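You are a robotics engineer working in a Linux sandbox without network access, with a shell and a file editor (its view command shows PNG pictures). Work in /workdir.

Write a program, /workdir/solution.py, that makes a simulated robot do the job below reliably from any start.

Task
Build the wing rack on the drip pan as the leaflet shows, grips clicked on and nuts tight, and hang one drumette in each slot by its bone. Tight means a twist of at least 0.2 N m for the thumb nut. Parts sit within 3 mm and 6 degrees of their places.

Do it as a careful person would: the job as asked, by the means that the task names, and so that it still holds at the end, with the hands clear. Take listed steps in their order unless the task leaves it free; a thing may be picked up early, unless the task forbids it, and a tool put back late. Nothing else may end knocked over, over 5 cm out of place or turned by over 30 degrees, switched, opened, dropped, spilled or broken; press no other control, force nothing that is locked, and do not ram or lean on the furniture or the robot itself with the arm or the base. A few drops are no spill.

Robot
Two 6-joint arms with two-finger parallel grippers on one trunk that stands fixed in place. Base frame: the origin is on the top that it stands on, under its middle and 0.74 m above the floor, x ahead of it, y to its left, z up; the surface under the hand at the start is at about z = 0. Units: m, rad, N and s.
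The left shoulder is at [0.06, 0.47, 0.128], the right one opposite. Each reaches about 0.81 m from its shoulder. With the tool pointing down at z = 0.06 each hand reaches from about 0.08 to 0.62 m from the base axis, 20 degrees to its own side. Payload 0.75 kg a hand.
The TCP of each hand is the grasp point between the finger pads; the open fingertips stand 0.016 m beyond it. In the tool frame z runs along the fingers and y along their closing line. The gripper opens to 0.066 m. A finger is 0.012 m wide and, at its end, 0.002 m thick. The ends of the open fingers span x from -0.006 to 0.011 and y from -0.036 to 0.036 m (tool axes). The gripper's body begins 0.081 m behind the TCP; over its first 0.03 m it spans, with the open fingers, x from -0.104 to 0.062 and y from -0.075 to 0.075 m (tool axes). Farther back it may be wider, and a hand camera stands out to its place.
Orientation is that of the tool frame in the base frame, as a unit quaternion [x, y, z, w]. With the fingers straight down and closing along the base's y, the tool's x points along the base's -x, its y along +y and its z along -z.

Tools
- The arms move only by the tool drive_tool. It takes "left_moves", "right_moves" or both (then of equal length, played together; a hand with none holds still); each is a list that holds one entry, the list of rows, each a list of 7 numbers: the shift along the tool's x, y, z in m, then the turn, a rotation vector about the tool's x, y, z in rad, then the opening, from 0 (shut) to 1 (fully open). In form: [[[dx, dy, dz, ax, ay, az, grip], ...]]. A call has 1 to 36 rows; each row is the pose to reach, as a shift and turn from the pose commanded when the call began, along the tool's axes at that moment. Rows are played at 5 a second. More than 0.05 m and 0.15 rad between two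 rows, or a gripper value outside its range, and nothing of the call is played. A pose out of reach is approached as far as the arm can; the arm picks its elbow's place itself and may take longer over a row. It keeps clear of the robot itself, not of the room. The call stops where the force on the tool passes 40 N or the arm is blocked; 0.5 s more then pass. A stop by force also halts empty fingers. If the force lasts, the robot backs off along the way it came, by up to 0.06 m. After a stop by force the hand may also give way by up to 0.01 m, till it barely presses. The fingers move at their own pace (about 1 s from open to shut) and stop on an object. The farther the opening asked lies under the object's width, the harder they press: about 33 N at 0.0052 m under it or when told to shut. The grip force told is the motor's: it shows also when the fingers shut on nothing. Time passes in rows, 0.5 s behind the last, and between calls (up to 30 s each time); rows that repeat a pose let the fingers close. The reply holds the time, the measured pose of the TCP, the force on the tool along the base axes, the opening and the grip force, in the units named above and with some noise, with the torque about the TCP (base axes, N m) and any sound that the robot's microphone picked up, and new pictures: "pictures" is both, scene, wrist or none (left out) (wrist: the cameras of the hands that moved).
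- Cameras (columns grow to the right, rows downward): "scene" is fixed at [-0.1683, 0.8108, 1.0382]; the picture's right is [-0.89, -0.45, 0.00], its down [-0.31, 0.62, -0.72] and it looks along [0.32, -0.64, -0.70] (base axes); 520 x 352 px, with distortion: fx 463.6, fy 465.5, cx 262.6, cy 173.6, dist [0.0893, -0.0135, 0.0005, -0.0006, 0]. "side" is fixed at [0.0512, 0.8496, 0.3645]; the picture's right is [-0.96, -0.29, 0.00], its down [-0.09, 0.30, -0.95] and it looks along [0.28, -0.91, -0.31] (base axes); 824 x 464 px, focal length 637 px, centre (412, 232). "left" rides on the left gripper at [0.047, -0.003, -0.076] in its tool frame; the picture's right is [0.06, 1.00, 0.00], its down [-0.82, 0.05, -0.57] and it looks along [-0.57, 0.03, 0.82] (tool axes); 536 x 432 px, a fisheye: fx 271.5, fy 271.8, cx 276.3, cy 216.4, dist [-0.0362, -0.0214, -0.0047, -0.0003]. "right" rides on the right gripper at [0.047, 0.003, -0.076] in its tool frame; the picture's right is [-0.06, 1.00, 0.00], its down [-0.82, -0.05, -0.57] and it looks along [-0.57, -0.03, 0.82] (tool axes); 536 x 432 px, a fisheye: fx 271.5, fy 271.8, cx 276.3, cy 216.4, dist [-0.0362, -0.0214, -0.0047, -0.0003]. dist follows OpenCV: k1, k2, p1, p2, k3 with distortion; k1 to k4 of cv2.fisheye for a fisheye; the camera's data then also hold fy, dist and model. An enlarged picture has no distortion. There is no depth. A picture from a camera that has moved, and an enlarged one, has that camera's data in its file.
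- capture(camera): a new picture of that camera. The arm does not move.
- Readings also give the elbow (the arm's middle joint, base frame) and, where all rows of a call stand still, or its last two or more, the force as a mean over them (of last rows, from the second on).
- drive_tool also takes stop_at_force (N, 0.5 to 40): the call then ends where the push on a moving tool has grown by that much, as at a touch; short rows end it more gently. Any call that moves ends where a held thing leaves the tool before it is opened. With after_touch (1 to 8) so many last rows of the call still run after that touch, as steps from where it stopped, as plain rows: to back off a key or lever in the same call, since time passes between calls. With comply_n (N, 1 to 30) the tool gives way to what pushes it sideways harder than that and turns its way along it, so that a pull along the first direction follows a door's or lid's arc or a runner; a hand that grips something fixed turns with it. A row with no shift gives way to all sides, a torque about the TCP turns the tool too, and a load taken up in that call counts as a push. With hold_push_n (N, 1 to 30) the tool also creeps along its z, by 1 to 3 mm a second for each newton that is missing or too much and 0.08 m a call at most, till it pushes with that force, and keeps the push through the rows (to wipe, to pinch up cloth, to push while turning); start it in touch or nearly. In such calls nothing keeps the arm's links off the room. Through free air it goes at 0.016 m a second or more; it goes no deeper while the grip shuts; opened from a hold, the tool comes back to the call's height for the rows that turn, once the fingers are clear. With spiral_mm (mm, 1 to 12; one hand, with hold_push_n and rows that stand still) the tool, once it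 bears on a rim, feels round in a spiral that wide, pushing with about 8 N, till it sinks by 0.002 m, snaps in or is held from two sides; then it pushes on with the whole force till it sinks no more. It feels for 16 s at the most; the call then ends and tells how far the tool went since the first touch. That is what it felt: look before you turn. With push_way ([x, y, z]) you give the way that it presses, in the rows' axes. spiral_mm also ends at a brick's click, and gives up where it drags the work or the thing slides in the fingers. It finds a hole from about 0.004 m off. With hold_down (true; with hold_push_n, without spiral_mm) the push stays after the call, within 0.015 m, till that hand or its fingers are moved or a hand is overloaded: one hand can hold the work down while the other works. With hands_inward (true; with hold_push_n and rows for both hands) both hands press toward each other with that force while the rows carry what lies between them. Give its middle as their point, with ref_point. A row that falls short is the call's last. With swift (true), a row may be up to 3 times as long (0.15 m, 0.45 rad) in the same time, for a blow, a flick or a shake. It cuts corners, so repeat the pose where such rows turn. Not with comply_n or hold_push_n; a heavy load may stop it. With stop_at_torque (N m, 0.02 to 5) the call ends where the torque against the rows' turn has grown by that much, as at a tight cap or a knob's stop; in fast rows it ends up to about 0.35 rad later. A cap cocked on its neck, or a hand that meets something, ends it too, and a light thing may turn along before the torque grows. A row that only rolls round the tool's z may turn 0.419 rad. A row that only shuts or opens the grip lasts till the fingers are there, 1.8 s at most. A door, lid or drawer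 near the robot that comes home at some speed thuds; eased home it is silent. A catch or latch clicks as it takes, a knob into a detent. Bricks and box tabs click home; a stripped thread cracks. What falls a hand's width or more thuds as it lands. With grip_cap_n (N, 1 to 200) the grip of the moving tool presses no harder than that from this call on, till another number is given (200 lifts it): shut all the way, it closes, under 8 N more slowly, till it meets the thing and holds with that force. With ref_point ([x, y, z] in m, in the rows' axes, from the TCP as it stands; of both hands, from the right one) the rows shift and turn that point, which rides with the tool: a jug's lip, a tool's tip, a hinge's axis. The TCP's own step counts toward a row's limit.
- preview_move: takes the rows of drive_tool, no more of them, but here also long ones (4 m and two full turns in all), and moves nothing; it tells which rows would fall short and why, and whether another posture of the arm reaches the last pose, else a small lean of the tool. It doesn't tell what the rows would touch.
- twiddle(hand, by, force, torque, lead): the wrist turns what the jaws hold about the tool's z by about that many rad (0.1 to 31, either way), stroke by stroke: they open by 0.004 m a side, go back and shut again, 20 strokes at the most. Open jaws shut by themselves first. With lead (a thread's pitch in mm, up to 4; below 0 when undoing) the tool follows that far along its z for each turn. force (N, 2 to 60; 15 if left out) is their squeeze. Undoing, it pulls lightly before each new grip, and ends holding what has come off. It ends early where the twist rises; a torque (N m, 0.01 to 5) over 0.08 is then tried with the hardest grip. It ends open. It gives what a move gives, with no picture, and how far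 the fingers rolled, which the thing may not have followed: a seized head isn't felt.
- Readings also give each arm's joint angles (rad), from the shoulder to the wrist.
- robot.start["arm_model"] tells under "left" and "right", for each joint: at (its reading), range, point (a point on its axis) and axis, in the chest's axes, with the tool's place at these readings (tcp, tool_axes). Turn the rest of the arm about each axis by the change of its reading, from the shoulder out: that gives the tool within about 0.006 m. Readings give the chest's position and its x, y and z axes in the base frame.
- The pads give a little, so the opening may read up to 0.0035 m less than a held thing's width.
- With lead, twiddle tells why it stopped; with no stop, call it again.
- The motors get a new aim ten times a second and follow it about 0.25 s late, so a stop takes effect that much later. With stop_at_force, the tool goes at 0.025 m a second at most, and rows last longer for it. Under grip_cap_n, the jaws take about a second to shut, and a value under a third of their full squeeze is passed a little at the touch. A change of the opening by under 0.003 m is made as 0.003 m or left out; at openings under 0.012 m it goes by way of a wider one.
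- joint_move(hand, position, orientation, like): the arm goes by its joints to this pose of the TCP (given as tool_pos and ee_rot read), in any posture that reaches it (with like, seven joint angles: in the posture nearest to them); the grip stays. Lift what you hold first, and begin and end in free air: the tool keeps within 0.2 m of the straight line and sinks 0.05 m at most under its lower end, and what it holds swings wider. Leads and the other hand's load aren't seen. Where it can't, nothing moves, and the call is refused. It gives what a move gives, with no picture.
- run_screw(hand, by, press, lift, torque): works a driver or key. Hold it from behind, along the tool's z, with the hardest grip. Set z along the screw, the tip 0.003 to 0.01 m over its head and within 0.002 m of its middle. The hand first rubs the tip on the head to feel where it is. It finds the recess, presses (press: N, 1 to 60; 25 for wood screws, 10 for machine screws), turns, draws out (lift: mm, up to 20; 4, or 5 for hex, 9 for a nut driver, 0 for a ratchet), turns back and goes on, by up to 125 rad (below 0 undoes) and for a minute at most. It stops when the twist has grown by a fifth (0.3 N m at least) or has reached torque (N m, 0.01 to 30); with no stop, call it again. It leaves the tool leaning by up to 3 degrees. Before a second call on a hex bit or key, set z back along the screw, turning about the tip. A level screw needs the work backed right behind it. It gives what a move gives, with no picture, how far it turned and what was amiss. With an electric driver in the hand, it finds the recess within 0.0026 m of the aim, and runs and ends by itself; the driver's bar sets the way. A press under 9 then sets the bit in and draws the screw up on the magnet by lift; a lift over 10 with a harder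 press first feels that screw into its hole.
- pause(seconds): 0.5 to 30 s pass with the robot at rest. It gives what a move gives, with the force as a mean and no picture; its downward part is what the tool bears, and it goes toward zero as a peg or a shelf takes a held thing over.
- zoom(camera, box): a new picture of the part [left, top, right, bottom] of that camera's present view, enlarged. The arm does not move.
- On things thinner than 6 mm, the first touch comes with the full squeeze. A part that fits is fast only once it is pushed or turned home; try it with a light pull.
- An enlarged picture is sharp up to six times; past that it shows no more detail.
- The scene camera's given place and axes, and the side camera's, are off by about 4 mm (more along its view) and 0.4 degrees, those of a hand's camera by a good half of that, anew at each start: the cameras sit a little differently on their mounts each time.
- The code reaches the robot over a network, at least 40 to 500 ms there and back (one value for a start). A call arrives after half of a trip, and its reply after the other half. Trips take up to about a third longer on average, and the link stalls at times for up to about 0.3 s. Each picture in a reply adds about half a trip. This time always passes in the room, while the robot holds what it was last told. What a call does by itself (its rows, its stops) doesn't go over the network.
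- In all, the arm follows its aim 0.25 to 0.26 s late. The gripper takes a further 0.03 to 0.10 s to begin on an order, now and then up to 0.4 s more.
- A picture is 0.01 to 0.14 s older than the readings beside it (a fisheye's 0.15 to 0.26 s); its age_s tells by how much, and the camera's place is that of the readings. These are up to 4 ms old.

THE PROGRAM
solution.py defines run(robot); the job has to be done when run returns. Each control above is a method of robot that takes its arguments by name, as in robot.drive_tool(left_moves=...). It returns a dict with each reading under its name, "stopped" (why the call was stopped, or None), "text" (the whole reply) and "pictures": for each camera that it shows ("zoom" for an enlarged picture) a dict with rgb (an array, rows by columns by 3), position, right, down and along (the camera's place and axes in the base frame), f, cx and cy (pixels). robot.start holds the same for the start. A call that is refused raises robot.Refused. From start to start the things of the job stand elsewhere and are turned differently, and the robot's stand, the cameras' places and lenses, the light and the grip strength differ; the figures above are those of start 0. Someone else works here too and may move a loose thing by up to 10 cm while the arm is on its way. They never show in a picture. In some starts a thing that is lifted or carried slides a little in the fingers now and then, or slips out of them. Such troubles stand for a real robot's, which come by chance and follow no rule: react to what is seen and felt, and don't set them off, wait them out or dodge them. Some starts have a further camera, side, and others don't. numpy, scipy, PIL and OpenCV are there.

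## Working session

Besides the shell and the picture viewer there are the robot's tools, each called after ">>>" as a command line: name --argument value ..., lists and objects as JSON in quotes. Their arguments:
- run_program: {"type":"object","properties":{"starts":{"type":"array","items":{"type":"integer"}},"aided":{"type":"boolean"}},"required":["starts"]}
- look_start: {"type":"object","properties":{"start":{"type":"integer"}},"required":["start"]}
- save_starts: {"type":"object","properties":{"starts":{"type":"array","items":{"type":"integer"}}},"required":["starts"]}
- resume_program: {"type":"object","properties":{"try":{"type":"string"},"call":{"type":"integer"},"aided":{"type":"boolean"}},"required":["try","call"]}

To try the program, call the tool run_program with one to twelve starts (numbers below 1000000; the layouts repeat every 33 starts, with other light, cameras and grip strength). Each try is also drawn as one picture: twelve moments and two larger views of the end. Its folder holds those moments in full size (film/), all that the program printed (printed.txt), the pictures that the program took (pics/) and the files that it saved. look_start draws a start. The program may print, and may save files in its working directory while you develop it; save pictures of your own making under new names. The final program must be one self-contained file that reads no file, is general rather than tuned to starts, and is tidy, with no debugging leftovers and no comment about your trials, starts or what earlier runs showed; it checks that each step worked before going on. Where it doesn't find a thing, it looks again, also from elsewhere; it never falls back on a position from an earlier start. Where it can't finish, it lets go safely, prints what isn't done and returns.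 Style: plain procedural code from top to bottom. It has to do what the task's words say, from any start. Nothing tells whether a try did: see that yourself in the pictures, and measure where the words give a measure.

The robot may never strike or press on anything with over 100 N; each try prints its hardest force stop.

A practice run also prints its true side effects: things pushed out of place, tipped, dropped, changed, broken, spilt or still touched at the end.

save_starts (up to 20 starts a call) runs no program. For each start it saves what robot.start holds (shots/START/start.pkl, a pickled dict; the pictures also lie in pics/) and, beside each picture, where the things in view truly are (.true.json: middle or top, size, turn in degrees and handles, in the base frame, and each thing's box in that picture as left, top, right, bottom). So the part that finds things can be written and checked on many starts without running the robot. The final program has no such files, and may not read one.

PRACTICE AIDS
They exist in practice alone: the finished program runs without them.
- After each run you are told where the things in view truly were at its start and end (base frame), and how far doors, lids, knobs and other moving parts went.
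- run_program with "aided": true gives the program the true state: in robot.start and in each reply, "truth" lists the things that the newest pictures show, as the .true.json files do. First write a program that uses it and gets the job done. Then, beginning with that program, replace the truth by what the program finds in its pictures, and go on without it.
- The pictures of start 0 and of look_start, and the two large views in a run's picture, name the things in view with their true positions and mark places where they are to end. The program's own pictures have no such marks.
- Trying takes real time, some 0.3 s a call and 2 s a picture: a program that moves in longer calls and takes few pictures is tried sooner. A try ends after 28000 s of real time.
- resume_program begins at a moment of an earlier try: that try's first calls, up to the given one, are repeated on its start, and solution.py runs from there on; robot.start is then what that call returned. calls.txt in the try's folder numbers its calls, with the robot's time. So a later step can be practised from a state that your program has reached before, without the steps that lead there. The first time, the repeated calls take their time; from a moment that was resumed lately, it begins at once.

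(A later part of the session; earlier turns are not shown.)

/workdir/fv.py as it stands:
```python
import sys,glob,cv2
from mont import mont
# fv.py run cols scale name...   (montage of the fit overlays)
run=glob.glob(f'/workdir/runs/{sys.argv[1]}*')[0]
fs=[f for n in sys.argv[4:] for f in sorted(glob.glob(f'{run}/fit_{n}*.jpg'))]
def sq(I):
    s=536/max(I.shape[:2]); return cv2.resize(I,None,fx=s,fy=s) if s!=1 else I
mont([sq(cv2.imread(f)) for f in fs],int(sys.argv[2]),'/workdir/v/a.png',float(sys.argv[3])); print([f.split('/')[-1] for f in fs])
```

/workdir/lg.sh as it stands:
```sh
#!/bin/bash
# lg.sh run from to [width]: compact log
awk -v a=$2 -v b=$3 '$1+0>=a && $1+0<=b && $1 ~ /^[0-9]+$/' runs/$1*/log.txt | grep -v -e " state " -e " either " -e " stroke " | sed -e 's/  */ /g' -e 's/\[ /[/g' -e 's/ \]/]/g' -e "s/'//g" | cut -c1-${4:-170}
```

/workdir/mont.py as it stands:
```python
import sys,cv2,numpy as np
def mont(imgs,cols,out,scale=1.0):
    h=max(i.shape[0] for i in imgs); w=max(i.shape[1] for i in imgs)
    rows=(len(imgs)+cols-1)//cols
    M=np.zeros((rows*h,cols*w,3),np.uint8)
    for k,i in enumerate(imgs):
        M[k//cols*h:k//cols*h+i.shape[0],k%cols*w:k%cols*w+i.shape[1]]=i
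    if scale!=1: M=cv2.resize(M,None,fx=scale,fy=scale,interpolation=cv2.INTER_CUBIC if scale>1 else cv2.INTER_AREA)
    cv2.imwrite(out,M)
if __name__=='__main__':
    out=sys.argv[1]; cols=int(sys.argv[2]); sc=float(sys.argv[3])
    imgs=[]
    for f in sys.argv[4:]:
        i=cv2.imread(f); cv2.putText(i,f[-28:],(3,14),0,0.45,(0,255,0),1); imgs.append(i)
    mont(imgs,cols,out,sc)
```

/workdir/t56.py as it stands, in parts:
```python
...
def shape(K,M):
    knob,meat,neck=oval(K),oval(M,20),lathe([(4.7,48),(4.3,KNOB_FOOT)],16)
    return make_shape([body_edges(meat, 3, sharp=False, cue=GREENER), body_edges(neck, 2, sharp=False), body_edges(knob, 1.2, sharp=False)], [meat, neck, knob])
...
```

View /workdir/v/a.png

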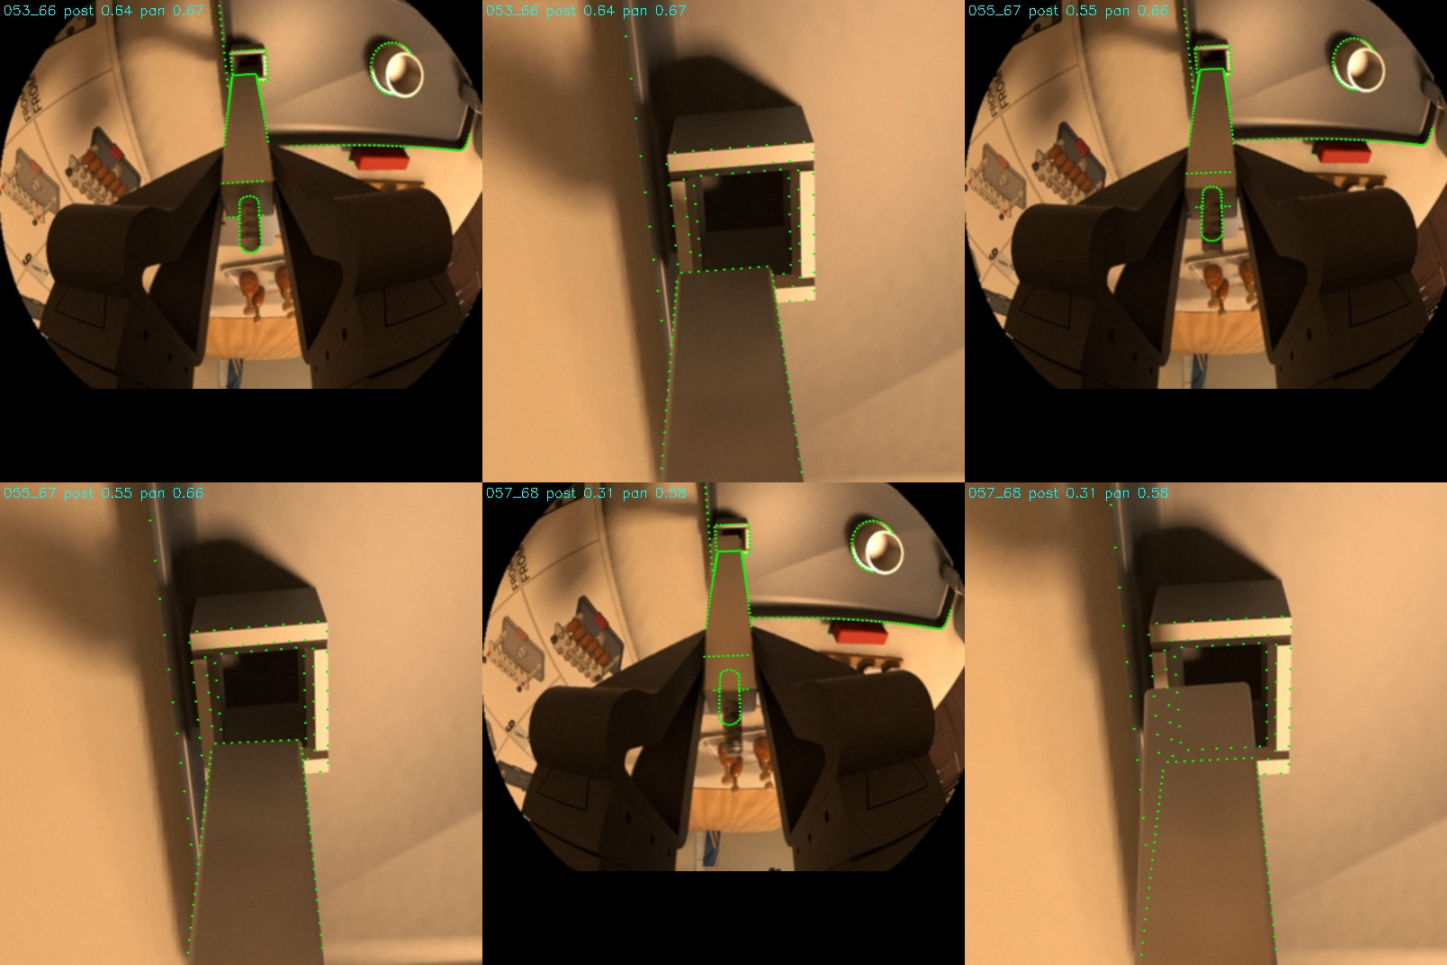

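```bash
cd /workdir && echo 35; ./lg.sh 031_start35 62 300 | grep -v "drumette 0\." ; echo 37;  ./lg.sh 031_start37 62 300 | grep -v "drumette 0\."
```

```text
35
 62 106.7 fit 002_29 leaflet 0.73 d[-1.2 -1.4 1.3] r[-0.1 -0.1 0.2] 
 62 106.7 leaflet missing 0 [(array([553.8, 11.1, 1.3]), 0)]
 62 106.7 fit 006_30 grip 0.53 d[0.9 -2.3 -1.9] r[-2. -4.5 -0.9] 
 62 106.7 fit 011_31 grip 0.60 d[-0.3 -0.4 3.8] r[2.4 0.8 4.6] 
 62 106.7 grip missing 0 [(array([340.9, -154.8, 3.1]), 159), (array([327.2, -217.9, 8.8]), 5)]
 62 106.7 drumette missing 0 [(array([449.7, 362.9, 4.9]), 1), (array([248.1, -323.3, 6.1]), 2), (array([243.5, -384.6, 5.6]), 2), (array([384.9, 350.1, 4.9]), 1), (array
 62 106.7 fit 019_44 plate 0.72 d[1.2 -0.7 -0.] r[0.1 -0.1 0.7] 
 62 106.7 plate missing 0 [(array([331.2, 214.3, 20.]), 1)]
 62 106.7 fit 006_45 post 0.47 d[0.4 -1.6 0.6] r[-0.2 0.1 2.8] 
 62 106.7 fit 006_46 post 0.45 d[-4.1 -0.3 0.6] r[-0.2 1.3 7.1] 
 62 106.7 post missing 0 [(array([400.5, -181.5, 8.5]), 3), (array([485.9, -175.3, 8.6]), 7)]
 62 106.7 fit 014_47 nut 0.48 d[1.3 -0.9 -1.7] r[2.2 -8.1 -0.] 
 62 106.7 fit 006_48 nut 0.54 d[-1.9 1.7 1.8] r[-0.3 -1.4 0.] 
 62 106.7 nut missing 0 [(array([443.9, -248.3, 3.2]), 0), (array([448.1, -168.3, 6.8]), 0)]
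 62 106.7 fit 012_49 cup 0.36 d[1.1 -1.8 0.5] r[0. -0. -0.] 
 62 106.7 cup missing 0 [(array([188.6, -161.8, 0.5]), 0)]
 62 106.7 STEP grip 1
 62 106.7 plan grip right cost 2.79 {pitch: 0, offset: 0, opening: 0.034} to [0. -98. 15.6] from [327.2 -217.4 8.3]
 64 143.8 fit 029_50 grip 0.00 d[0. 0. 0.] r[0. 0. 0.] REJECTED
 64 143.8 LOST a grip is not where it was
 68 151.6 fit 031_51 grip 0.54 d[-2. -3.3 0.9] r[-19.3 0.3 -4.2] 
 68 151.6 plan grip right cost 13.46 {pitch: 20, offset: -20, opening: 0.034} to [-75. -42. 4.] from [340.7 -154.4 2.8]
 70 165.7 fit 032_52 grip 0.70 d[-0.7 3. 4.6] r[-0.1 -0.2 -2.] 
 74 171.4 take grip miss [0. 0.7 0.1] width 16.80 force 19.80 moved [-0. -0.9 -0.3]
 78 178.1 fit 034_53 grip 0.59 d[-0.2 0.8 0.2] r[0.1 -1.8 -0.2] pan 0.58 d[0.2 -0. 0.] r[0. -0. 0.1] 
 84 186.4 plan grip right cost 2.04 {pitch: 0, offset: 0, opening: 0.034} to [0. -98. 15.6] from [305. -30.7 3.6]
 86 189.4 fit 035_54 grip 0.64 d[-0.4 0.3 -1.7] r[-0.1 -0. 0.1] 
 90 194.9 take grip miss [-0.1 0.6 0.5] width 16.80 force 20.50 moved [-0.2 -1.4 -0.5]
 94 201.1 fit 037_55 grip 0.66 d[-0.5 0.7 -0.2] r[0.9 -1.2 -0.2] pan 0.70 d[-0.5 0.2 -0.] r[0. -0. -0.2] 
 97 206.2 enter grip miss [0. -0.2 0.] off [-0.5 0.8 7.8] depth 10.90 turn [0.5 0.2 -0.3]
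 99 209.2 * drive_tool None heard: snap
 99 209.2 home grip off [0.4 -0.1 -1.1] [1.8, 2.2, 25.7]
 105 215.7 fit 039_56 grip 0.71 d[0. 0.8 0.2] r[-0.1 -0.4 -0.4] pan 0.68 d[-0.1 0.7 0.] r[-0. -0. -0.] 
 105 215.7 seated grip [0.2 0.1 0.2] lean [-0.1 -0.4 -0.4]
 105 215.7 STEP grip 2
 105 215.7 Traceback (most recent call last):
 105 215.7 end real 374.67 cpu 62.49
37
 62 105.5 fit 008_29 leaflet 0.68 d[-1.3 -2.2 1.4] r[-0.1 0.2 0.] 
 62 105.5 leaflet missing 0 [(array([546.2, 57.8, 1.4]), 0)]
 62 105.5 fit 006_30 grip 0.58 d[-0.8 -1.5 -6.4] r[-0.8 1.4 -0.4] 
 62 105.5 fit 001_31 grip 0.55 d[-0.6 -0.3 2.3] r[1.8 -0.1 -0.] 
 62 105.5 grip missing 0 [(array([329.2, -63.9, -1.3]), 0), (array([286.9, -170.3, 7.3]), 0)]
 62 105.5 drumette missing 0 [(array([209.8, 406. , 4.8]), -2), (array([380.9, -317.8, 4.9]), -4), (array([249.9, -323.6, 4.8]), -3), (array([315.7, -320.3, 5.4]), 2), (a
 62 105.5 fit 024_44 plate 0.69 d[0.4 -1. 0.3] r[0.1 -0.1 0.5] 
 62 105.5 plate missing 0 [(array([360.4, 246.5, 20.3]), 1)]
 62 105.5 fit 006_45 post 0.45 d[-0.3 -1.7 0.5] r[0.2 0.6 0.9] 
 62 105.5 fit 006_46 post 0.50 d[1. -0.9 0.5] r[0.3 -0.2 -2.1] 
 62 105.5 post missing 0 [(array([362.2, -141.6, 8.5]), 1), (array([451. , -140.9, 8.5]), -2)]
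 62 105.5 fit 009_47 nut 0.67 d[-3.1 -0.2 1.6] r[-1.4 -1. -0.] 
 62 105.5 fit 001_48 nut 0.69 d[5.7 1.6 -8.8] r[-0.8 1.6 -0.] 
 62 105.5 nut missing 0 [(array([419.5, -92.7, 6.6]), 0), (array([533.2, -220.9, -3.8]), 0)]
 62 105.5 fit 010_49 cup 0.45 d[0.9 -0.4 0.] r[0. 0. -0.] 
 62 105.5 cup missing 0 [(array([353.4, -467.9, 0.]), 0)]
 62 105.5 STEP grip 1
 62 105.5 plan grip right cost 2.64 {pitch: 0, offset: 0, opening: 0.034} to [0. -98. 15.6] from [286.7 -170.4 7.5]
 64 142.3 fit 029_50 grip 0.74 d[-0.1 -0.5 -0.1] r[0.1 0.5 -0.1] 
 67 146.9 take grip miss [-0. 0.1 -0.8] width 16.50 force 28.90 moved [0. -0.2 0.4]
 72 158.6 fit 031_51 grip 0.65 d[-0.5 0.5 1.4] r[0.8 1.3 0.] pan 0.70 d[-0.2 0.2 -0.] r[-0. 0. 0.1] 
 80 168.7 enter grip miss [-0.3 -0. 0.4] off [1.9 1.1 7.7] depth 10.90 turn [0.3 -0.5 0.2]
 82 171.7 * drive_tool None heard: snap
 82 171.7 home grip off [0. -0.2 -2.6] [1.0, 0.9, 22.5]
 88 178.1 fit 033_52 grip 0.72 d[0.5 -0.1 -0.] r[-0.7 -0.9 -0.2] pan 0.71 d[0.2 0.1 0.] r[-0. -0. -0.1] 
 88 178.1 seated grip [0.5 -0.2 -0.] lean [-0.7 -0.9 -0.]
 88 178.1 STEP grip 2
 88 178.1 plan grip left cost 5.17 {pitch: -20, offset: 0, opening: 0.034} to [0. 98. 15.6] from [329. -64. -1.3]
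 91 190.5 fit 034_53 grip 0.69 d[0.3 0.9 1.7] r[-0.1 -0.1 0.6] 
 98 199.1 take grip miss [0.7 0.3 1.4] width 16.20 force 29.10 moved [0.1 -1. 0.7]
 103 209.6 fit 036_54 grip 0.55 d[-0.3 0.5 3.8] r[-0.1 -1.6 -0.2] pan 0.68 d[0.2 -0.2 0.] r[-0. -0. 0.2] 
 106 214.4 first [0.4 -0.8 10.]
 107 215.6 enter grip miss [0.3 -0.2 -0.3] off [0.6 -0.8 9.9] depth 10.90 turn [-0.5 -0.3 0.]
 113 222.9 first [-0.4 0.8 10.1]
 114 224.1 enter grip miss [0.3 -0.4 -1.9] off [-0.3 0.9 9.5] depth 10.90 turn [0.2 -0.4 -0.5]
 119 228.3 fit 038_55 grip 0.56 d[0.6 -0.1 -1.4] r[-0.1 2.8 0.] pan 0.70 d[0.2 -0.1 -0.] r[-0. -0. 0.1] 
 122 233.3 first [0.8 -0.2 11.6]
 123 234.5 enter grip miss [-0.2 -0.4 0.2] off [0.8 -0.3 11.3] depth 10.90 turn [-0.5 -0.4 -0.1]
 126 238.8 first [0.3 0.1 10.8]
 127 240.0 enter grip miss [0.5 -0.3 0.3] off [0.6 -0. 10.6] depth 10.90 turn [-0.3 -0.3 -0.1]
 132 244.2 fit 040_56 grip 0.52 d[0.6 0. -0.2] r[-0.1 2.2 0.1] pan 0.71 d[-0.2 -0. -0.] r[-0. -0. -0.] 
 135 249.2 first [-0.1 -0.4 12.2]
 136 250.4 enter grip miss [0.4 -0.1 0.1] off [0.4 -0.9 10.9] depth 10.90 turn [-0.3 -0.6 -0.7]
 141 256.7 first [0.7 -0.3 11.1]
 142 257.9 enter grip miss [0.2 -0.3 -0.4] off [0.8 -0.5 11.] depth 10.90 turn [-0.4 -0.5 -0.3]
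 147 262.2 fit 042_57 grip 0.54 d[0.6 0. -0.3] r[-0.2 2.1 0.] pan 0.68 d[-0.2 -0.2 -0.] r[-0. 0. 0.] 
 157 274.3 first [1.4 -0.3 12.1]
 158 275.5 enter grip miss [-0.9 0.5 1.4] off [1.6 -0.8 11.1] depth 10.90 turn [-0.2 -0.9 -0.6]
 165 283.9 first [0.2 -0.4 11.4]
 166 285.1 enter grip miss [0.5 -0.1 -1.2] off [0.4 -0.5 11.3] depth 10.90 turn [-0.1 -0.7 -0.5]
 168 287.7 Traceback (most recent call last):
 168 287.7 end real 464.29 cpu 47.49
```

```bash
cd /workdir && python fv.py 031_start37 3 0.9 034_53 036_54 038_55 042_57 && python - <<'E'
import cv2,glob
from mont import mont
fs=[f for n in ['034_53','036_54'] for f in sorted(glob.glob(f'/workdir/runs/031_start37/fit_{n}*.jpg'))]+sorted(glob.glob('/workdir/runs/031_start37/fit_042_57*.jpg'))[1:]+sorted(glob.glob('/workdir/runs/031_start35/fit_029_50*.jpg'))+sorted(glob.glob('/workdir/runs/031_start35/fit_031_51*.jpg'))[:1]
def sq(I):
    s=536/max(I.shape[:2]); return cv2.resize(I,None,fx=s,fy=s) if s!=1 else I
mont([sq(cv2.imread(f)) for f in fs],3,'/workdir/v/a.png',0.9); print(fs)
E
```

```text
['fit_034_53_034.jpg', 'fit_036_54_035.jpg', 'fit_036_54_036.jpg', 'fit_038_55_037.jpg', 'fit_038_55_038.jpg', 'fit_042_57_041.jpg', 'fit_042_57_042.jpg']
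['/workdir/runs/031_start37/fit_034_53_034.jpg', '/workdir/runs/031_start37/fit_036_54_035.jpg', '/workdir/runs/031_start37/fit_036_54_036.jpg', '/workdir/runs/031_start37/fit_042_57_042.jpg', '/workdir/runs/031_start35/fit_029_50_029.jpg', '/workdir/runs/031_start35/fit_031_51_030.jpg']
```

View /workdir/v/a.png

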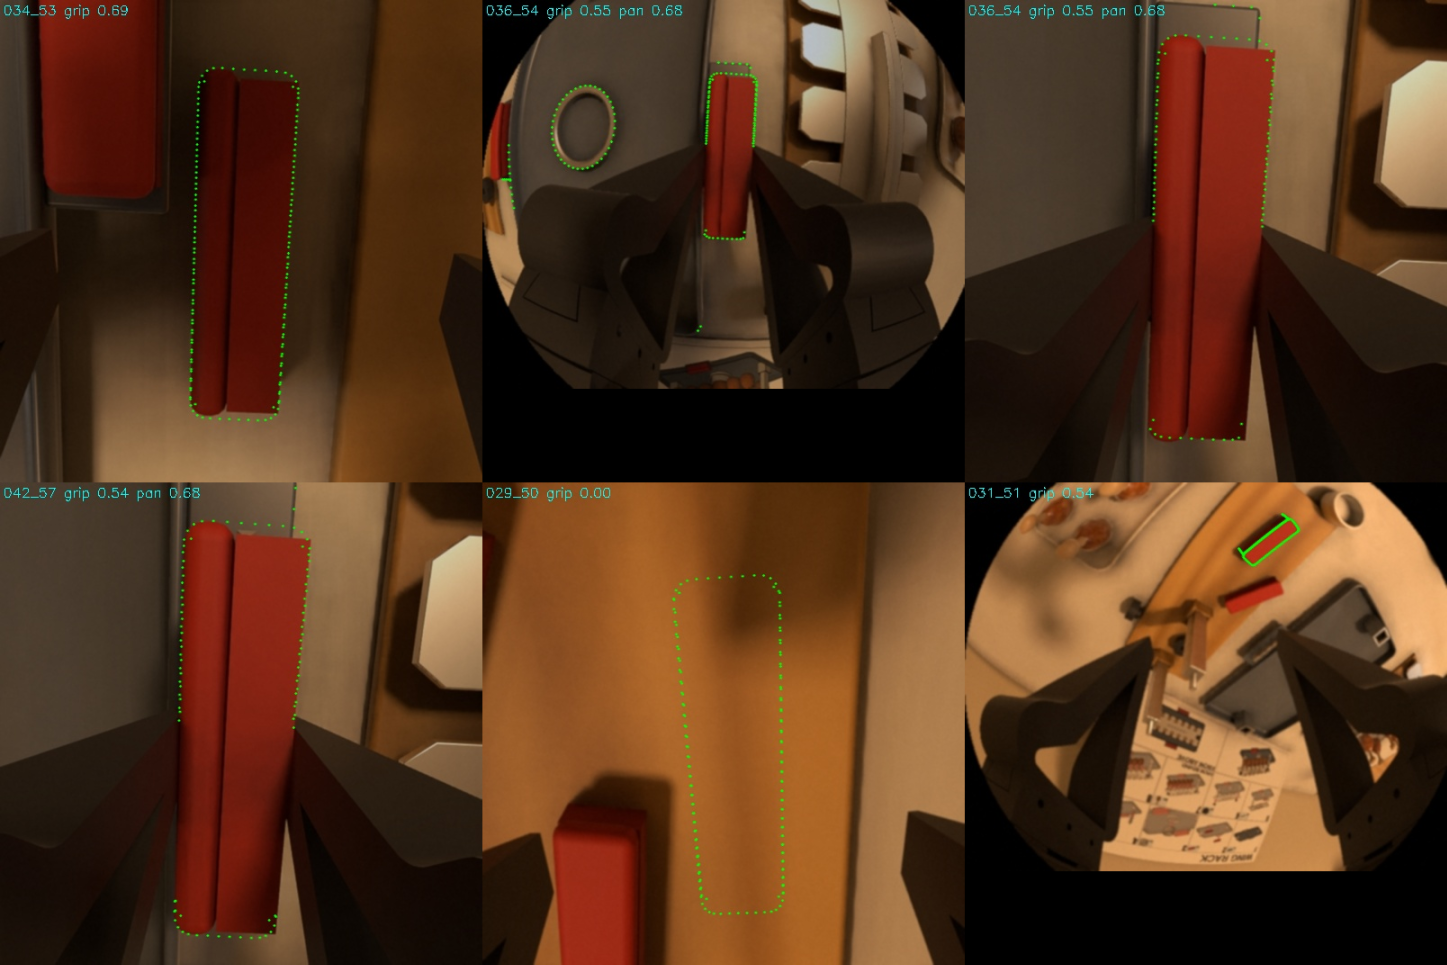

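```bash
cd /workdir && echo 36; ./lg.sh 031_start36 63 900 150 | grep -v -e " fit .*[^D] $" -e "heard: snap"
```

```text
36
 71 149.9 take grip miss [-0.6 -0.3 -0.3] width 16.40 force 32.80 moved [1.1 1. 0.4]
 86 171.9 first [1.6 1.9 9.4]
 87 173.1 enter grip miss [0.9 -0.4 -0.5] off [1.2 1.8 8.9] depth 10.90 turn [0.4 -0.4 -0.2]
 92 179.2 first [0.3 1.4 8.6]
 93 180.4 enter grip miss [-0. 0. -1.3] off [-0.1 -0. 3.5] depth 10.90 turn [-0.1 -0.1 -0.2]
 95 183.2 home grip off [-0.4 0.3 0.4] [1.7, 1.4, 28.3]
 101 189.9 seated grip [0.5 -0.1 0.] lean [-0.8 -0.5 0.]
 101 189.9 STEP grip 2
 101 189.9 plan grip right cost 7.10 {pitch: -30, offset: 0, opening: 0.034} to [-75. -42. 4.] from [302.9 -192.4 6.1]
 108 209.6 take grip miss [-0.3 0.2 -0.3] width 16.60 force 33.00 moved [0.4 -0.6 -0.4]
 118 227.0 plan grip left cost 1.27 {pitch: 0, offset: 0, opening: 0.034} to [0. 98. 15.6] from [213.6 20.4 2.2]
 125 241.7 take grip miss [-0.1 -0.2 0.6] width 16.40 force 32.70 moved [0.2 0.8 -1.4]
 132 253.1 enter grip miss [-0.3 -0.1 0.3] off [-0.6 0.3 4.8] depth 10.90 turn [-0. 0.1 0.6]
 134 256.1 home grip off [-0.1 -0.4 -0.5] [2.3, -2.3, 27.4]
 140 262.4 seated grip [-0.9 0.3 1.6] lean [1.3 1.9 0.7]
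 140 262.4 STEP steam cup
 140 262.4 plan cup right cost 0.69 {pitch: 10, offset: 0, opening: 0.062} to [0. 0. 4.] from [-1.1 -153.7 0.7]
 146 276.6 take cup miss [0.4 -0.2 -0.2] width 43.30 force 33.00 moved [-0.6 0.6 -0.2]
 156 295.6 first [-0.4 1. 7.3]
 157 296.7 enter cup miss [0.2 0.3 0.2] off [-0.4 0. 1.8] depth 8.30 turn [0.3 0.4 -0.4]
 158 297.5 home cup off [-0.6 -0.2 0.8] [0.2, 1.3, 4.7]
 164 302.9 seated cup [-0.5 -1.2 0.8] lean [0.2 -0.1 -0.]
 164 302.9 STEP room to work
 164 302.9 working place [245. 58.3 0.] -1.03 14.44 from [290.6 58.3 -0.1] -5.03
 170 318.4 take pan miss [0.4 0.2 -1.1] width 55.20 force 32.90 moved [-0.6 0.4 0.1]
 170 318.4 slide [-45. 0. 0.] 4.31
 171 321.0 slide [-14.7 -3.4 0.] -1.23
 172 322.6 slide [-1.3 -1.1 0.] -1.22
 177 329.4 STEP post 1
 177 329.4 plan post right cost 0.56 {pitch: 10, offset: 0, opening: 0.034} to [-136. 0. 4.] from [361.2 -134.6 8.5]
 184 342.8 take post miss [-0.4 -0.1 -1.] width 15.10 force 32.30 moved [-0.6 0.7 0.6]
 194 358.8 enter post miss [0.2 -0.6 -1.2] off [-0.2 0.9 29.7] depth 34.00 turn [0.2 0.1 0.1]
 196 362.2 home post off [-0.3 1.2 1.] [-1.0, 2.8, 16.1]
 202 368.7 seated post [-0. 0.9 -1.2] lean [0.4 0. 1.1]
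 202 368.7 STEP post 2
 202 368.7 plan post right cost 1.12 {pitch: 30, offset: 0, opening: 0.034} to [136. 0. 4.] from [449.9 -134.9 8.1]
 211 382.1 take post miss [0.7 -0.2 1.1] width 14.90 force 33.30 moved [-0.5 0.6 -1.4]
 220 396.7 enter post miss [0.5 0.2 1.3] off [0.1 0.7 29.5] depth 34.00 turn [0.3 -0.5 -0.2]
 222 400.1 home post off [2.5 -2.8 2.1] [0.4, 8.0, 13.8]
 228 406.5 seated post [-0.2 0.7 -1.1] lean [0. 0.3 -0.3]
 228 406.5 STEP plate
 228 406.5 plan plate left cost 0.17 {pitch: 0, offset: 0, opening: 0.024} to [0. 0. 110.] from [322.6 254.9 18.7]
 234 418.5 take plate miss [0.3 -0.2 0.6] width 5.70 force 33.00 moved [-0.6 0.1 -1.]
 245 432.1 fit 066_70 plate 0.59 d[0.2 0.5 -0.2] r[-0.2 -0.1 -0.] post 0.63 d[1. 0.6 0.4] r[-0.2 0.1 0.8] post 0.57 d[1.1 0.6 -0.1] r[-0.4 0.4 -1.1] p
 250 439.8 enter plate miss [0.5 0. 2.] off [0.3 -1.3 12.8] depth 18.00 turn [-0.4 -0.3 -0.]
 252 442.1 home plate off [0.4 -0.7 0.8] [0.4, 0.3, 8.8]
 257 447.4 seated plate [1.5 0.3 0.9] lean [-0.3 0.2 0.2]
 257 447.4 STEP nut 1
 257 447.4 plan nut right cost 1.71 {pitch: 0, offset: 0, opening: 0.042} to [-136. 0. 114.] from [549.1 -211.7 -1.5]
 265 463.9 take nut miss [-0. -0. -0.5] width 25.20 force 32.80 moved [-0.8 -0.7 -0.5]
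 279 485.1 enter nut miss [0.1 -1.3 -0.8] off [-0.7 0.5 0.1] depth 8.00 turn [0. 0. -0.2]
 281 486.8 home nut off [-0.3 -0.2 -0.5] [-0.1, -1.9, -5.2]
 318 562.1 seated nut [1.2 -0.3 1.8] lean [-0.2 0.4 0.]
 321 566.6 take nut miss [-0.6 -0.6 -0.4] width 25.20 force 33.30 moved [0.5 -0.1 -0.9]
 333 603.3 * drive_tool stopped in row 7 (right hand): the torque grew by the amount asked; the commanded pose is now the measured one stopped in row 
 339 609.5 seated nut [0.9 -0.5 0.] lean [-0.1 -0.3 -0.1]
 344 616.0 take nut miss [-0.5 0.4 0.6] width 25.00 force 33.40 moved [-0.2 -0.3 -0.5]
 356 632.4 twists [0. 9. 21. 26. 30. 39. 36. 11. 11. 27. 25.] friction 0.05 23.30
 361 637.8 seated nut [0.9 -0.1 0.2] lean [-0.2 -0.3 0.]
 361 637.8 STEP nut 2
 361 637.8 plan nut right cost 3.84 {pitch: 0, offset: 0, opening: 0.042} to [-92. 0. 114.] from [406.3 -98.2 6.7]
 368 650.7 take nut miss [0.8 0.2 -0.8] width 25.20 force 32.70 moved [-0.9 -0.5 -1.6]
 378 667.4 plan nut left cost 0.39 {pitch: 0, offset: 0, opening: 0.042} to [136. 0. 114.] from [153.6 54.9 115.2]
 390 685.0 take nut miss [0.1 0.2 -0.1] width 25.20 force 33.00 moved [0.3 -1. 0.5]
 397 696.0 first [-1. -0.1 5.2]
 398 697.2 enter nut miss [0.4 -0.1 -0.1] off [-1.8 0.8 3.9] depth 8.00 turn [0.1 0.4 0.4]
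 400 699.0 home nut off [-2.2 1.1 2.1] [1.7, -1.0, 0.3]
 406 713.1 * drive_tool None left hand out of reach, approached as far as the arm can: row 8 (row 8: joint 6 at its end (1 is at the shoulder); short 
 459 797.4 * drive_tool None left hand out of reach, approached as far as the arm can: row 1 (row 1: joint 6 at its end (1 is at the shoulder); short 
 462 798.8 seated nut [0.5 -0.2 1.6] lean [-0. -0. -0.]
 481 819.1 take nut miss [-4.4 0.3 6.6] width 23.30 force 33.00 moved [5.1 -6.4 -7.1]
 482 820.3 * drive_tool None left hand out of reach, approached as far as the arm can: row 3 (row 3: joint 6 at its end (1 is at the shoulder); short 
 484 827.3 * drive_tool None left hand out of reach, approached as far as the arm can: row 20 (row 20: joint 6 at its end (1 is at the shoulder); shor
 492 835.5 * drive_tool None left hand out of reach, approached as far as the arm can: row 2 (row 2: joint 6 at its end (1 is at the shoulder); short 
 502 852.2 * drive_tool None left hand out of reach, approached as far as the arm can: row 25 (row 25: joint 6 at its end (1 is at the shoulder); shor
 524 887.7 * drive_tool None left hand out of reach, approached as far as the arm can: row 1 (row 1: joint 6 at its end (1 is at the shoulder); short 
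 526 889.1 fit 085_86 plate 0.21 d[0. 0. 0.] r[0. 0. 0.] REJECTED
 527 889.1 fit 086_87 nut 0.16 d[0. 0. 0.] r[0. 0. 0.] plate 0.16 d[0. 0. 0.] r[0. 0. 0.] REJECTED
 528 891.0 * drive_tool None left hand out of reach, approached as far as the arm can: row 4 (row 4: joint 5 at its end (1 is at the shoulder); short 
 529 891.0 fit 087_88 plate 0.16 d[0. 0. 0.] r[0. 0. 0.] REJECTED
 530 891.0 fit 088_89 nut 0.07 d[0. 0. 0.] r[0. 0. 0.] plate 0.13 d[0. 0. 0.] r[0. 0. 0.] REJECTED
 531 892.5 * drive_tool None left hand out of reach, approached as far as the arm can: row 2 (row 2: joint 6 at its end (1 is at the shoulder); short 
 532 892.5 fit 089_90 plate 0.18 d[0. 0. 0.] r[0. 0. 0.] REJECTED
 533 892.5 fit 090_91 nut 0.07 d[0. 0. 0.] r[0. 0. 0.] plate 0.16 d[0. 0. 0.] r[0. 0. 0.] REJECTED
 533 892.5 LOST a nut is not where it was
 536 897.1 * drive_tool None left hand out of reach, approached as far as the arm can: row 3 (row 3: the arm is stretched; short by 0.01 m and 0.0 rad
 537 897.1 plan nut right cost 4.06 {pitch: 0, offset: 0, opening: 0.042} to [-92. 0. 114.] from [340.8 -77.7 4.9]
 538 903.2 * drive_tool None left hand out of reach, approached as far as the arm can: row 1 (row 1: the arm is stretched; short by 0.035 m and 0.105 
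 540 907.8 fit 093_93 nut 0.00 d[0. 0. 0.] r[0. 0. 0.] REJECTED
 540 907.8 LOST a nut is not where it was
 544 914.7 fit 095_94 nut 0.39 d[0. 0. 0.] r[0. 0. 0.] REJECTED
 544 914.7 fit 095_95 nut 0.25 d[0. 0. 0.] r[0. 0. 0.] REJECTED
 544 914.7 fit 095_96 nut 0.31 d[0. 0. 0.] r[0. 0. 0.] REJECTED
 546 919.1 plan nut right cost 8.04 {pitch: -10, offset: 0, opening: 0.042} to [-92. 0. 114.] from [333.9 -81. 3.4]
 548 928.3 fit 097_98 nut 0.17 d[0. 0. 0.] r[0. 0. 0.] REJECTED
 548 928.3 LOST a nut is not where it was
 552 936.4 fit 099_99 nut 0.39 d[0. 0. 0.] r[0. 0. 0.] REJECTED
 552 936.4 fit 099_100 nut 0.22 d[0. 0. 0.] r[0. 0. 0.] REJECTED
 552 936.4 fit 098_101 nut 0.36 d[0. 0. 0.] r[0. 0. 0.] REJECTED
 552 936.4 fit 099_102 nut 0.25 d[0. 0. 0.] r[0. 0. 0.] REJECTED
 554 941.1 fit 099_103 nut 0.35 d[0. 0. 0.] r[0. 0. 0.] REJECTED
 554 941.1 fit 100_104 nut 0.23 d[0. 0. 0.] r[0. 0. 0.] REJECTED
 554 941.1 fit 100_105 nut 0.36 d[0. 0. 0.] r[0. 0. 0.] REJECTED
 554 941.1 fit 099_106 nut 0.28 d[0. 0. 0.] r[0. 0. 0.] REJECTED
 556 947.5 fit 101_107 nut 0.34 d[0. 0. 0.] r[0. 0. 0.] REJECTED
 556 947.5 fit 100_108 nut 0.25 d[0. 0. 0.] r[0. 0. 0.] REJECTED
 556 947.5 fit 100_109 nut 0.29 d[0. 0. 0.] r[0. 0. 0.] REJECTED
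 556 947.5 fit 099_110 nut 0.33 d[0. 0. 0.] r[0. 0. 0.] REJECTED
 562 958.8 * drive_tool stopped in row 7 (left hand): the force on the tool passed its limit at 55 N (the readings are from after the stop); the comma
 562 958.8 Traceback (most recent call last):
 562 958.8 end real 1562.46 cpu 82.01
```

```bash
cd /workdir && cat > lgs.sh <<'E'
#!/bin/bash
# very compact log: no good fits
./lg.sh "$@" | grep -v -e " fit .*[^D] $" -e "heard: snap" -e "out of reach"
E
chmod +x lgs.sh; echo 38; ./lgs.sh 031_start38 63 900 140 | grep -v -e " take " -e " first " -e " slide " | head -75; python -c "
import pickle;s=pickle.load(open('/workdir/shots/0/start.pkl','rb'));print(s['arm_model']['left']['range'],s['arm_model']['right']['range'])"
```

```text
38
 79 174.4 enter grip miss [0.1 0.5 1.] off [0.5 0.5 6.] depth 10.90 turn [0.5 -0.2 -0.4]
 81 177.6 home grip off [0.2 0.4 -1.2] [2.2, 2.9, 25.9]
 87 184.5 seated grip [0.4 -0.2 0.3] lean [-0.7 -0.3 -0.4]
 87 184.5 STEP grip 2
 87 184.5 plan grip right cost 6.79 {pitch: -10, offset: 0, opening: 0.034} to [-75. -42. 4.] from [277.3 -202.9 6.8]
 104 219.0 plan grip left cost 1.27 {pitch: 0, offset: 0, opening: 0.034} to [0. 98. 15.6] from [237.7 26.8 3.9]
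 122 251.0 enter grip miss [-0. -0.6 0.9] off [0.5 0.4 4.7] depth 10.90 turn [0. -0. -0.]
 124 254.2 home grip off [0.7 0.4 -2.4] [1.4, -3.2, 20.1]
 130 260.9 seated grip [-0.8 0.2 1.5] lean [1.4 1.9 -0.2]
 130 260.9 STEP steam cup
 130 260.9 plan cup left cost 0.10 {pitch: 0, offset: 0, opening: 0.062} to [0. 0. 4.] from [104.8 33.8 -0.1]
 143 285.7 enter cup miss [0.5 0.3 1.4] off [-0. -1. 4.8] depth 8.30 turn [-0.2 -0.2 0.1]
 145 287.9 home cup off [-0.4 -0.2 0.3] [0.0, -1.0, 7.2]
 151 293.9 seated cup [-1.4 0.8 1.] lean [0.2 0.5 -0.1]
 151 293.9 STEP room to work
 151 293.9 working place [240. 67.1 0.] -2.24 14.22 from [313.6 67.1 0.] -2.24
 165 317.8 STEP post 1
 165 317.8 plan post right cost 0.05 {pitch: 10, offset: 0, opening: 0.034} to [-136. 0. 4.] from [426.5 -151.8 7.7]
 179 345.9 enter post miss [0.2 0.4 0.6] off [0.1 2.1 29.4] depth 34.00 turn [0.6 -0.2 0.3]
 181 349.5 home post off [-0.4 1.3 0.4] [2.3, 5.7, 15.0]
 187 356.2 seated post [-0.2 0.1 -0.6] lean [-0.1 0.3 0.2]
 187 356.2 STEP post 2
 187 356.2 plan post right cost 1.11 {pitch: 30, offset: 0, opening: 0.034} to [136. 0. 4.] from [337.6 -162.7 7.5]
 205 386.8 enter post miss [0.4 0.3 -0.1] off [0.1 -2.4 25.4] depth 34.00 turn [-0.6 -0.7 0.3]
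 207 390.3 home post off [1.6 -0.9 4.2] [1.0, 9.2, 15.2]
 223 410.6 enter post miss [-0.6 -0.2 1.2] off [1.3 0.4 30.7] depth 34.00 turn [0. -0.7 0.4]
 225 414.2 home post off [2.3 -1.7 3.1] [0.8, 8.3, 15.6]
 241 434.4 enter post miss [0.9 -0.5 -1.5] off [1.5 -0.5 31.2] depth 34.00 turn [-0.1 -0.5 0.3]
 252 447.6 enter post miss [0.3 -0.7 -1.8] off [0. 0.6 30.5] depth 34.00 turn [0.4 -0. -0.]
 254 451.2 home post off [1.6 -0.4 0.9] [2.0, 9.6, 15.2]
 260 457.9 seated post [-0.1 0.9 -0.2] lean [0.6 0.3 -0.3]
 260 457.9 STEP plate
 260 457.9 plan plate left cost 0.16 {pitch: 0, offset: 0, opening: 0.024} to [0. 0. 110.] from [319.7 253.5 20.3]
 280 488.1 fit 070_72 plate 0.60 d[-0.7 0.2 -0.3] r[0.2 -0.1 -0.1] post 0.51 d[0.1 -0.4 0.3] r[-0.1 0.5 -1.2] post 0.62 d[-0.2 0.8 0.7] r[-0
 285 496.8 enter plate miss [0.3 0.2 1.2] off [0.8 -0.1 14.7] depth 18.00 turn [-0.2 -0.5 0.1]
 287 499.4 home plate off [0.1 0.4 1.1] [-0.2, 0.4, 5.3]
 292 505.3 seated plate [0.3 0.7 1.1] lean [-0. -0. 0.2]
 292 505.3 STEP nut 1
 292 505.3 plan nut right cost 2.75 {pitch: 0, offset: 0, opening: 0.042} to [-136. 0. 114.] from [492.7 -205.5 -3.5]
 304 530.6 fit 074_75 nut 0.65 d[-0. -0.2 0.5] r[-0.3 -0.2 -0.] post 0.62 d[0.3 -0.7 -0.4] r[0.3 0.1 0.4] plate 0.59 d[0.5 0.9 1.5] r[0.1 0.
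 315 545.3 enter nut miss [0.1 -1.7 7.5] off [-0.2 -4.2 7.8] depth 8.00 turn [-0.7 -0.2 -0.2]
 325 557.5 enter nut miss [-0.2 -0. 1.3] off [-0. 1. 0.6] depth 8.00 turn [0. -0.5 -0.2]
 327 559.4 home nut off [-0. 0.1 -0.8] [0.7, 4.7, -0.2]
 354 618.9 * drive_tool stopped in row 8 (right hand): the held thing left the tool; the commanded pose is now the measured one stopped in r
 360 626.3 seated nut [0.7 -0.8 3.3] lean [0. 0. 0.]
 379 653.5 twists [0. 0.5 0.5 0.5 1.5 0.5 -3.5 -2.5 0.5 2.5 2.5] friction 0.07 24.60
 384 659.4 seated nut [0.8 -1. 2.1] lean [0.3 -0.3 -0.]
 408 715.9 seated nut [1.1 -1.1 0.5] lean [0.3 -0.1 -0.]
 421 739.1 * drive_tool stopped in row 12 (right hand): the torque grew by the amount asked; the commanded pose is now the measured one stop
 427 744.7 seated nut [1.2 -1.2 0.1] lean [0.2 -0.2 -0.]
 445 770.7 twists [0. 21. 16. 5. 25. 22. 35. 29. 5. 9. 20.] friction 0.06 24.10
 450 776.4 seated nut [1.4 -1.3 -0.1] lean [0.3 -0.4 0.]
 450 776.4 STEP nut 2
 450 776.4 plan nut right cost 4.69 {pitch: -10, offset: 0, opening: 0.042} to [-92. 0. 114.] from [377.3 -119.2 5.3]
 469 809.4 plan nut left cost 0.20 {pitch: 0, offset: 0, opening: 0.042} to [136. 0. 114.] from [148.8 70.8 115.5]
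 483 834.9 enter nut miss [-0.1 -0. -0.2] off [0.4 -0.5 3.9] depth 8.00 turn [-0.1 -0.2 0.3]
 485 836.9 home nut off [-0.5 0.3 -0.8] [1.5, -2.1, -0.7]
 542 937.7 seated nut [-0.4 0.5 1.5] lean [0.2 -1.2 0.]
 607 1043.1 seated nut [-0.6 -0.4 0.1] lean [0.6 -1.5 0.1]
 637 1082.7 * drive_tool stopped in row 1 (left hand): the torque grew by the amount asked; the commanded pose is now the measured one stopp
 643 1096.5 fit 095_94 plate 0.10 d[0. 0. 0.] r[0. 0. 0.] REJECTED
 644 1096.5 fit 096_95 nut 0.05 d[0. 0. 0.] r[0. 0. 0.] plate 0.07 d[0. 0. 0.] r[0. 0. 0.] REJECTED
 646 1099.1 fit 097_96 plate 0.15 d[0. 0. 0.] r[0. 0. 0.] REJECTED
 647 1099.1 fit 098_97 nut 0.06 d[0. 0. 0.] r[0. 0. 0.] plate 0.13 d[0. 0. 0.] r[0. 0. 0.] REJECTED
 649 1104.2 fit 099_98 plate 0.10 d[0. 0. 0.] r[0. 0. 0.] REJECTED
 650 1104.2 fit 100_99 nut 0.12 d[0. 0. 0.] r[0. 0. 0.] plate 0.08 d[0. 0. 0.] r[0. 0. 0.] REJECTED
 650 1104.2 LOST a nut is not where it was
 654 1110.4 fit 102_100 nut 0.31 d[0. 0. 0.] r[0. 0. 0.] REJECTED
 656 1114.6 fit 103_101 nut 0.29 d[0. 0. 0.] r[0. 0. 0.] REJECTED
 691 1176.8 fit 116_102 nut 0.21 d[0. 0. 0.] r[0. 0. 0.] REJECTED
 691 1176.8 fit 117_103 nut 0.32 d[0. 0. 0.] r[0. 0. 0.] REJECTED
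 691 1176.8 Traceback (most recent call last):
 691 1176.8 end real 1955.33 cpu 69.73
[[-3.05433, 3.05433], [-1.81514, 1.22173], [0.0, 0.0], [0.03491, 3.10669], [-3.05433, 3.05433], [-1.8326, 2.19911], [-3.05433, 3.05433]] [[-3.05433, 3.05433], [-1.81514, 1.22173], [0.0, 0.0], [0.03491, 3.10669], [-3.05433, 3.05433], [-1.8326, 2.19911], [-3.05433, 3.05433]]
```

```bash
cd /workdir && echo 39; ./lgs.sh 031_start39 63 900 140 | grep -v -e " first " -e " slide " | grep -v -e " take [gcp]" | head -70
```

```text
39
 75 163.5 enter grip miss [-0.2 -0.1 -1.3] off [0.6 1.4 7.7] depth 10.90 turn [0.1 -0.4 0.]
 77 166.6 home grip off [0.6 -0.1 -2.2] [0.7, 1.0, 20.0]
 83 173.7 seated grip [0.4 -0.3 -0.] lean [-1.3 -0.5 0.1]
 83 173.7 STEP grip 2
 83 173.7 plan grip right cost 5.91 {pitch: 0, offset: 0, opening: 0.034} to [-75. -42. 4.] from [340.1 -165.8 7.3]
 99 209.0 plan grip left cost 1.26 {pitch: 0, offset: 0, opening: 0.034} to [0. 98. 15.6] from [248.6 27. 3.]
 113 235.6 enter grip miss [0.2 0.1 -0.8] off [0.2 -0.3 4.5] depth 10.90 turn [-0.2 0.1 0.5]
 115 238.6 home grip off [0.4 -0. -2.3] [3.5, -4.1, 20.9]
 121 245.2 seated grip [0.7 0.4 -1.4] lean [0.7 -2.3 0.4]
 121 245.2 STEP steam cup
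 121 245.2 plan cup right cost 1.04 {pitch: 20, offset: 0, opening: 0.062} to [0. 0. 4.] from [97.9 -206.5 -0.]
 142 281.5 enter cup miss [-0.2 0.5 0.7] off [0.9 -1.4 5.4] depth 8.30 turn [0.1 -0.8 0.3]
 154 295.2 enter cup miss [0.4 0.6 -0.2] off [1. -0.5 -0.1] depth 8.30 turn [0.4 -0.4 0.2]
 155 296.0 home cup off [1. -0.7 -0.1] [-0.7, -1.1, 5.4]
 161 301.5 seated cup [0.3 0.6 0.7] lean [0.1 -0. 0.1]
 161 301.5 STEP room to work
 161 301.5 working place [250. 53.5 0.] -0.13 14.21 from [324.8 68.5 -0.] -2.13
 178 333.5 STEP post 1
 178 333.5 plan post right cost 0.47 {pitch: 10, offset: 0, opening: 0.034} to [-136. 0. 4.] from [504.3 -134.2 8.5]
 198 367.0 enter post miss [-0.6 -0. 1.] off [0.2 0.7 28.8] depth 34.00 turn [0.2 -0.1 -0.1]
 200 370.5 home post off [-2. -0.3 -0.6] [3.6, -0.5, 17.7]
 206 376.8 seated post [1.4 0.4 0.1] lean [0.1 -0.7 -0.1]
 206 376.8 STEP post 2
 206 376.8 plan post right cost 1.12 {pitch: 30, offset: 0, opening: 0.034} to [136. 0. 4.] from [415.9 -134.7 8.4]
 226 407.2 enter post miss [-0.1 0.2 -2.] off [0.9 -0.2 28.6] depth 34.00 turn [-0.1 -0.1 0.]
 228 410.7 home post off [3.3 -2.9 -1.] [0.9, 6.2, 18.0]
 234 417.0 seated post [0.2 1.6 -0.8] lean [0.2 0.1 -0.7]
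 234 417.0 STEP plate
 234 417.0 plan plate left cost 0.15 {pitch: 0, offset: 0, opening: 0.024} to [0. 0. 110.] from [361.4 279.6 19.4]
 255 447.0 fit 066_70 plate 0.59 d[-0. 0.1 6.1] r[0. -0.1 0.3] post 0.54 d[0.3 0.6 -0.] r[-0.5 0.6 -0.6] post 0.67 d[0.2 -0.5 0.4] r[-0.1 0.
 261 455.9 enter plate miss [0.2 0. 0.1] off [-0.1 0. 12.5] depth 18.00 turn [-0.3 -0.1 0.]
 263 458.4 home plate off [-0.3 -0.1 0.7] [0.5, -0.9, 6.1]
 268 464.0 seated plate [0.2 1.1 0.3] lean [-0.2 -0.4 -0.1]
 268 464.0 STEP nut 1
 268 464.0 plan nut right cost 1.73 {pitch: 0, offset: 0, opening: 0.042} to [-136. 0. 114.] from [422.2 -89.3 5.9]
 275 478.7 take nut miss [-0.1 -0.6 0.4] width 24.50 force 33.20 moved [0.8 1.4 -0.4]
 279 486.9 fit 070_73 nut 0.67 d[0.7 -0. 3.4] r[0. 0.9 0.] post 0.53 d[0.7 0.8 -0.1] r[-0.1 0.1 -0.1] plate 0.63 d[0.8 1.1 0.8] r[-0.2 0.2 -
 282 491.8 enter nut miss [-0.1 0.5 1.4] off [-0.5 -0.5 1.8] depth 8.00 turn [0.1 0.2 -0.1]
 284 493.6 home nut off [-0.3 -0.8 -0.8] [1.4, 6.6, 0.2]
 312 547.7 * drive_tool stopped in row 5 (right hand): the held thing left the tool; the commanded pose is now the measured one stopped in r
 318 552.8 seated nut [-0.5 -0.6 3.2] lean [0.1 -0.4 -0.]
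 322 558.7 take nut miss [0.1 -0.4 1.1] width 24.90 force 33.50 moved [-0.4 -0.8 -0.6]
 334 575.4 twists [0. -4. -1. 3. 1. 2. 3. -3. -2. -1. 3.] friction 0.07 24.90
 339 580.9 seated nut [0.2 -0.2 3.] lean [0. -0.4 0.]
 342 585.7 take nut miss [-0.7 -0.3 1.2] width 24.50 force 33.30 moved [0.8 -0.2 -1.1]
 358 631.4 seated nut [0.4 -0.1 0.7] lean [0.1 -0.4 0.]
 361 636.0 take nut miss [-0.5 -0.3 1.1] width 24.90 force 33.00 moved [0. -0.2 -1.]
 372 666.1 * drive_tool stopped in row 8 (right hand): the torque grew by the amount asked; the commanded pose is now the measured one stopp
 378 672.1 seated nut [0.7 -0.2 -0.2] lean [0. -0.4 -0.]
 381 676.8 take nut miss [-0.6 -0.5 0.6] width 25.10 force 33.30 moved [0.2 0. -1.4]
 389 688.0 twists [0. 13. 24. 27. 31. 38. 37.] friction 0.06 24.50
 394 692.6 seated nut [-0.2 -0.3 -0.1] lean [0.2 -0.3 -0.]
 394 692.6 STEP nut 2
 394 692.6 plan nut right cost 3.77 {pitch: 10, offset: 0, opening: 0.042} to [-92. 0. 114.] from [556.5 -186.5 -2.5]
 403 707.6 take nut miss [-0. 0.2 0.5] width 24.70 force 33.10 moved [-0.3 0.6 -0.6]
 413 725.1 plan nut left cost 0.85 {pitch: 0, offset: 0, opening: 0.042} to [136. 0. 114.] from [153.7 57.8 114.3]
 420 738.4 take nut miss [0.1 0.1 0.] width 24.50 force 33.10 moved [-0.3 0. -1.1]
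 424 744.7 fit 086_87 nut 0.65 d[-0.8 0.3 -0.1] r[0. -0.3 0.] post 0.53 d[-0.3 0.8 -0.5] r[-0. 0.1 0.1] plate 0.59 d[-0.4 0.5 -0.2] r[0.1 -0
 428 750.7 enter nut miss [0.1 0.5 -0.1] off [-0.2 -0.4 4.5] depth 8.00 turn [-0.1 -0. 0.1]
 430 752.6 home nut off [0.1 -0.4 -0.7] [4.5, -4.7, 4.0]
 485 846.1 seated nut [0.9 -1.3 2.5] lean [0.4 -0.4 0.1]
 504 867.2 take nut miss [-5.8 8.6 8.3] width 19.80 force 33.20 moved [6.8 -10.1 -7.8]
 505 868.4 LOST a nut is not where it was
 509 870.6 fit 090_90 nut 0.38 d[0. 0. 0.] r[0. 0. 0.] REJECTED
 511 874.8 fit 090_91 nut 0.37 d[0. 0. 0.] r[0. 0. 0.] REJECTED
 546 922.3 fit 098_92 nut 0.31 d[0. 0. 0.] r[0. 0. 0.] REJECTED
 546 922.3 fit 107_93 nut 0.39 d[0. 0. 0.] r[0. 0. 0.] REJECTED
 546 922.3 Traceback (most recent call last):
 546 922.3 end real 1447.37 cpu 66.66
```

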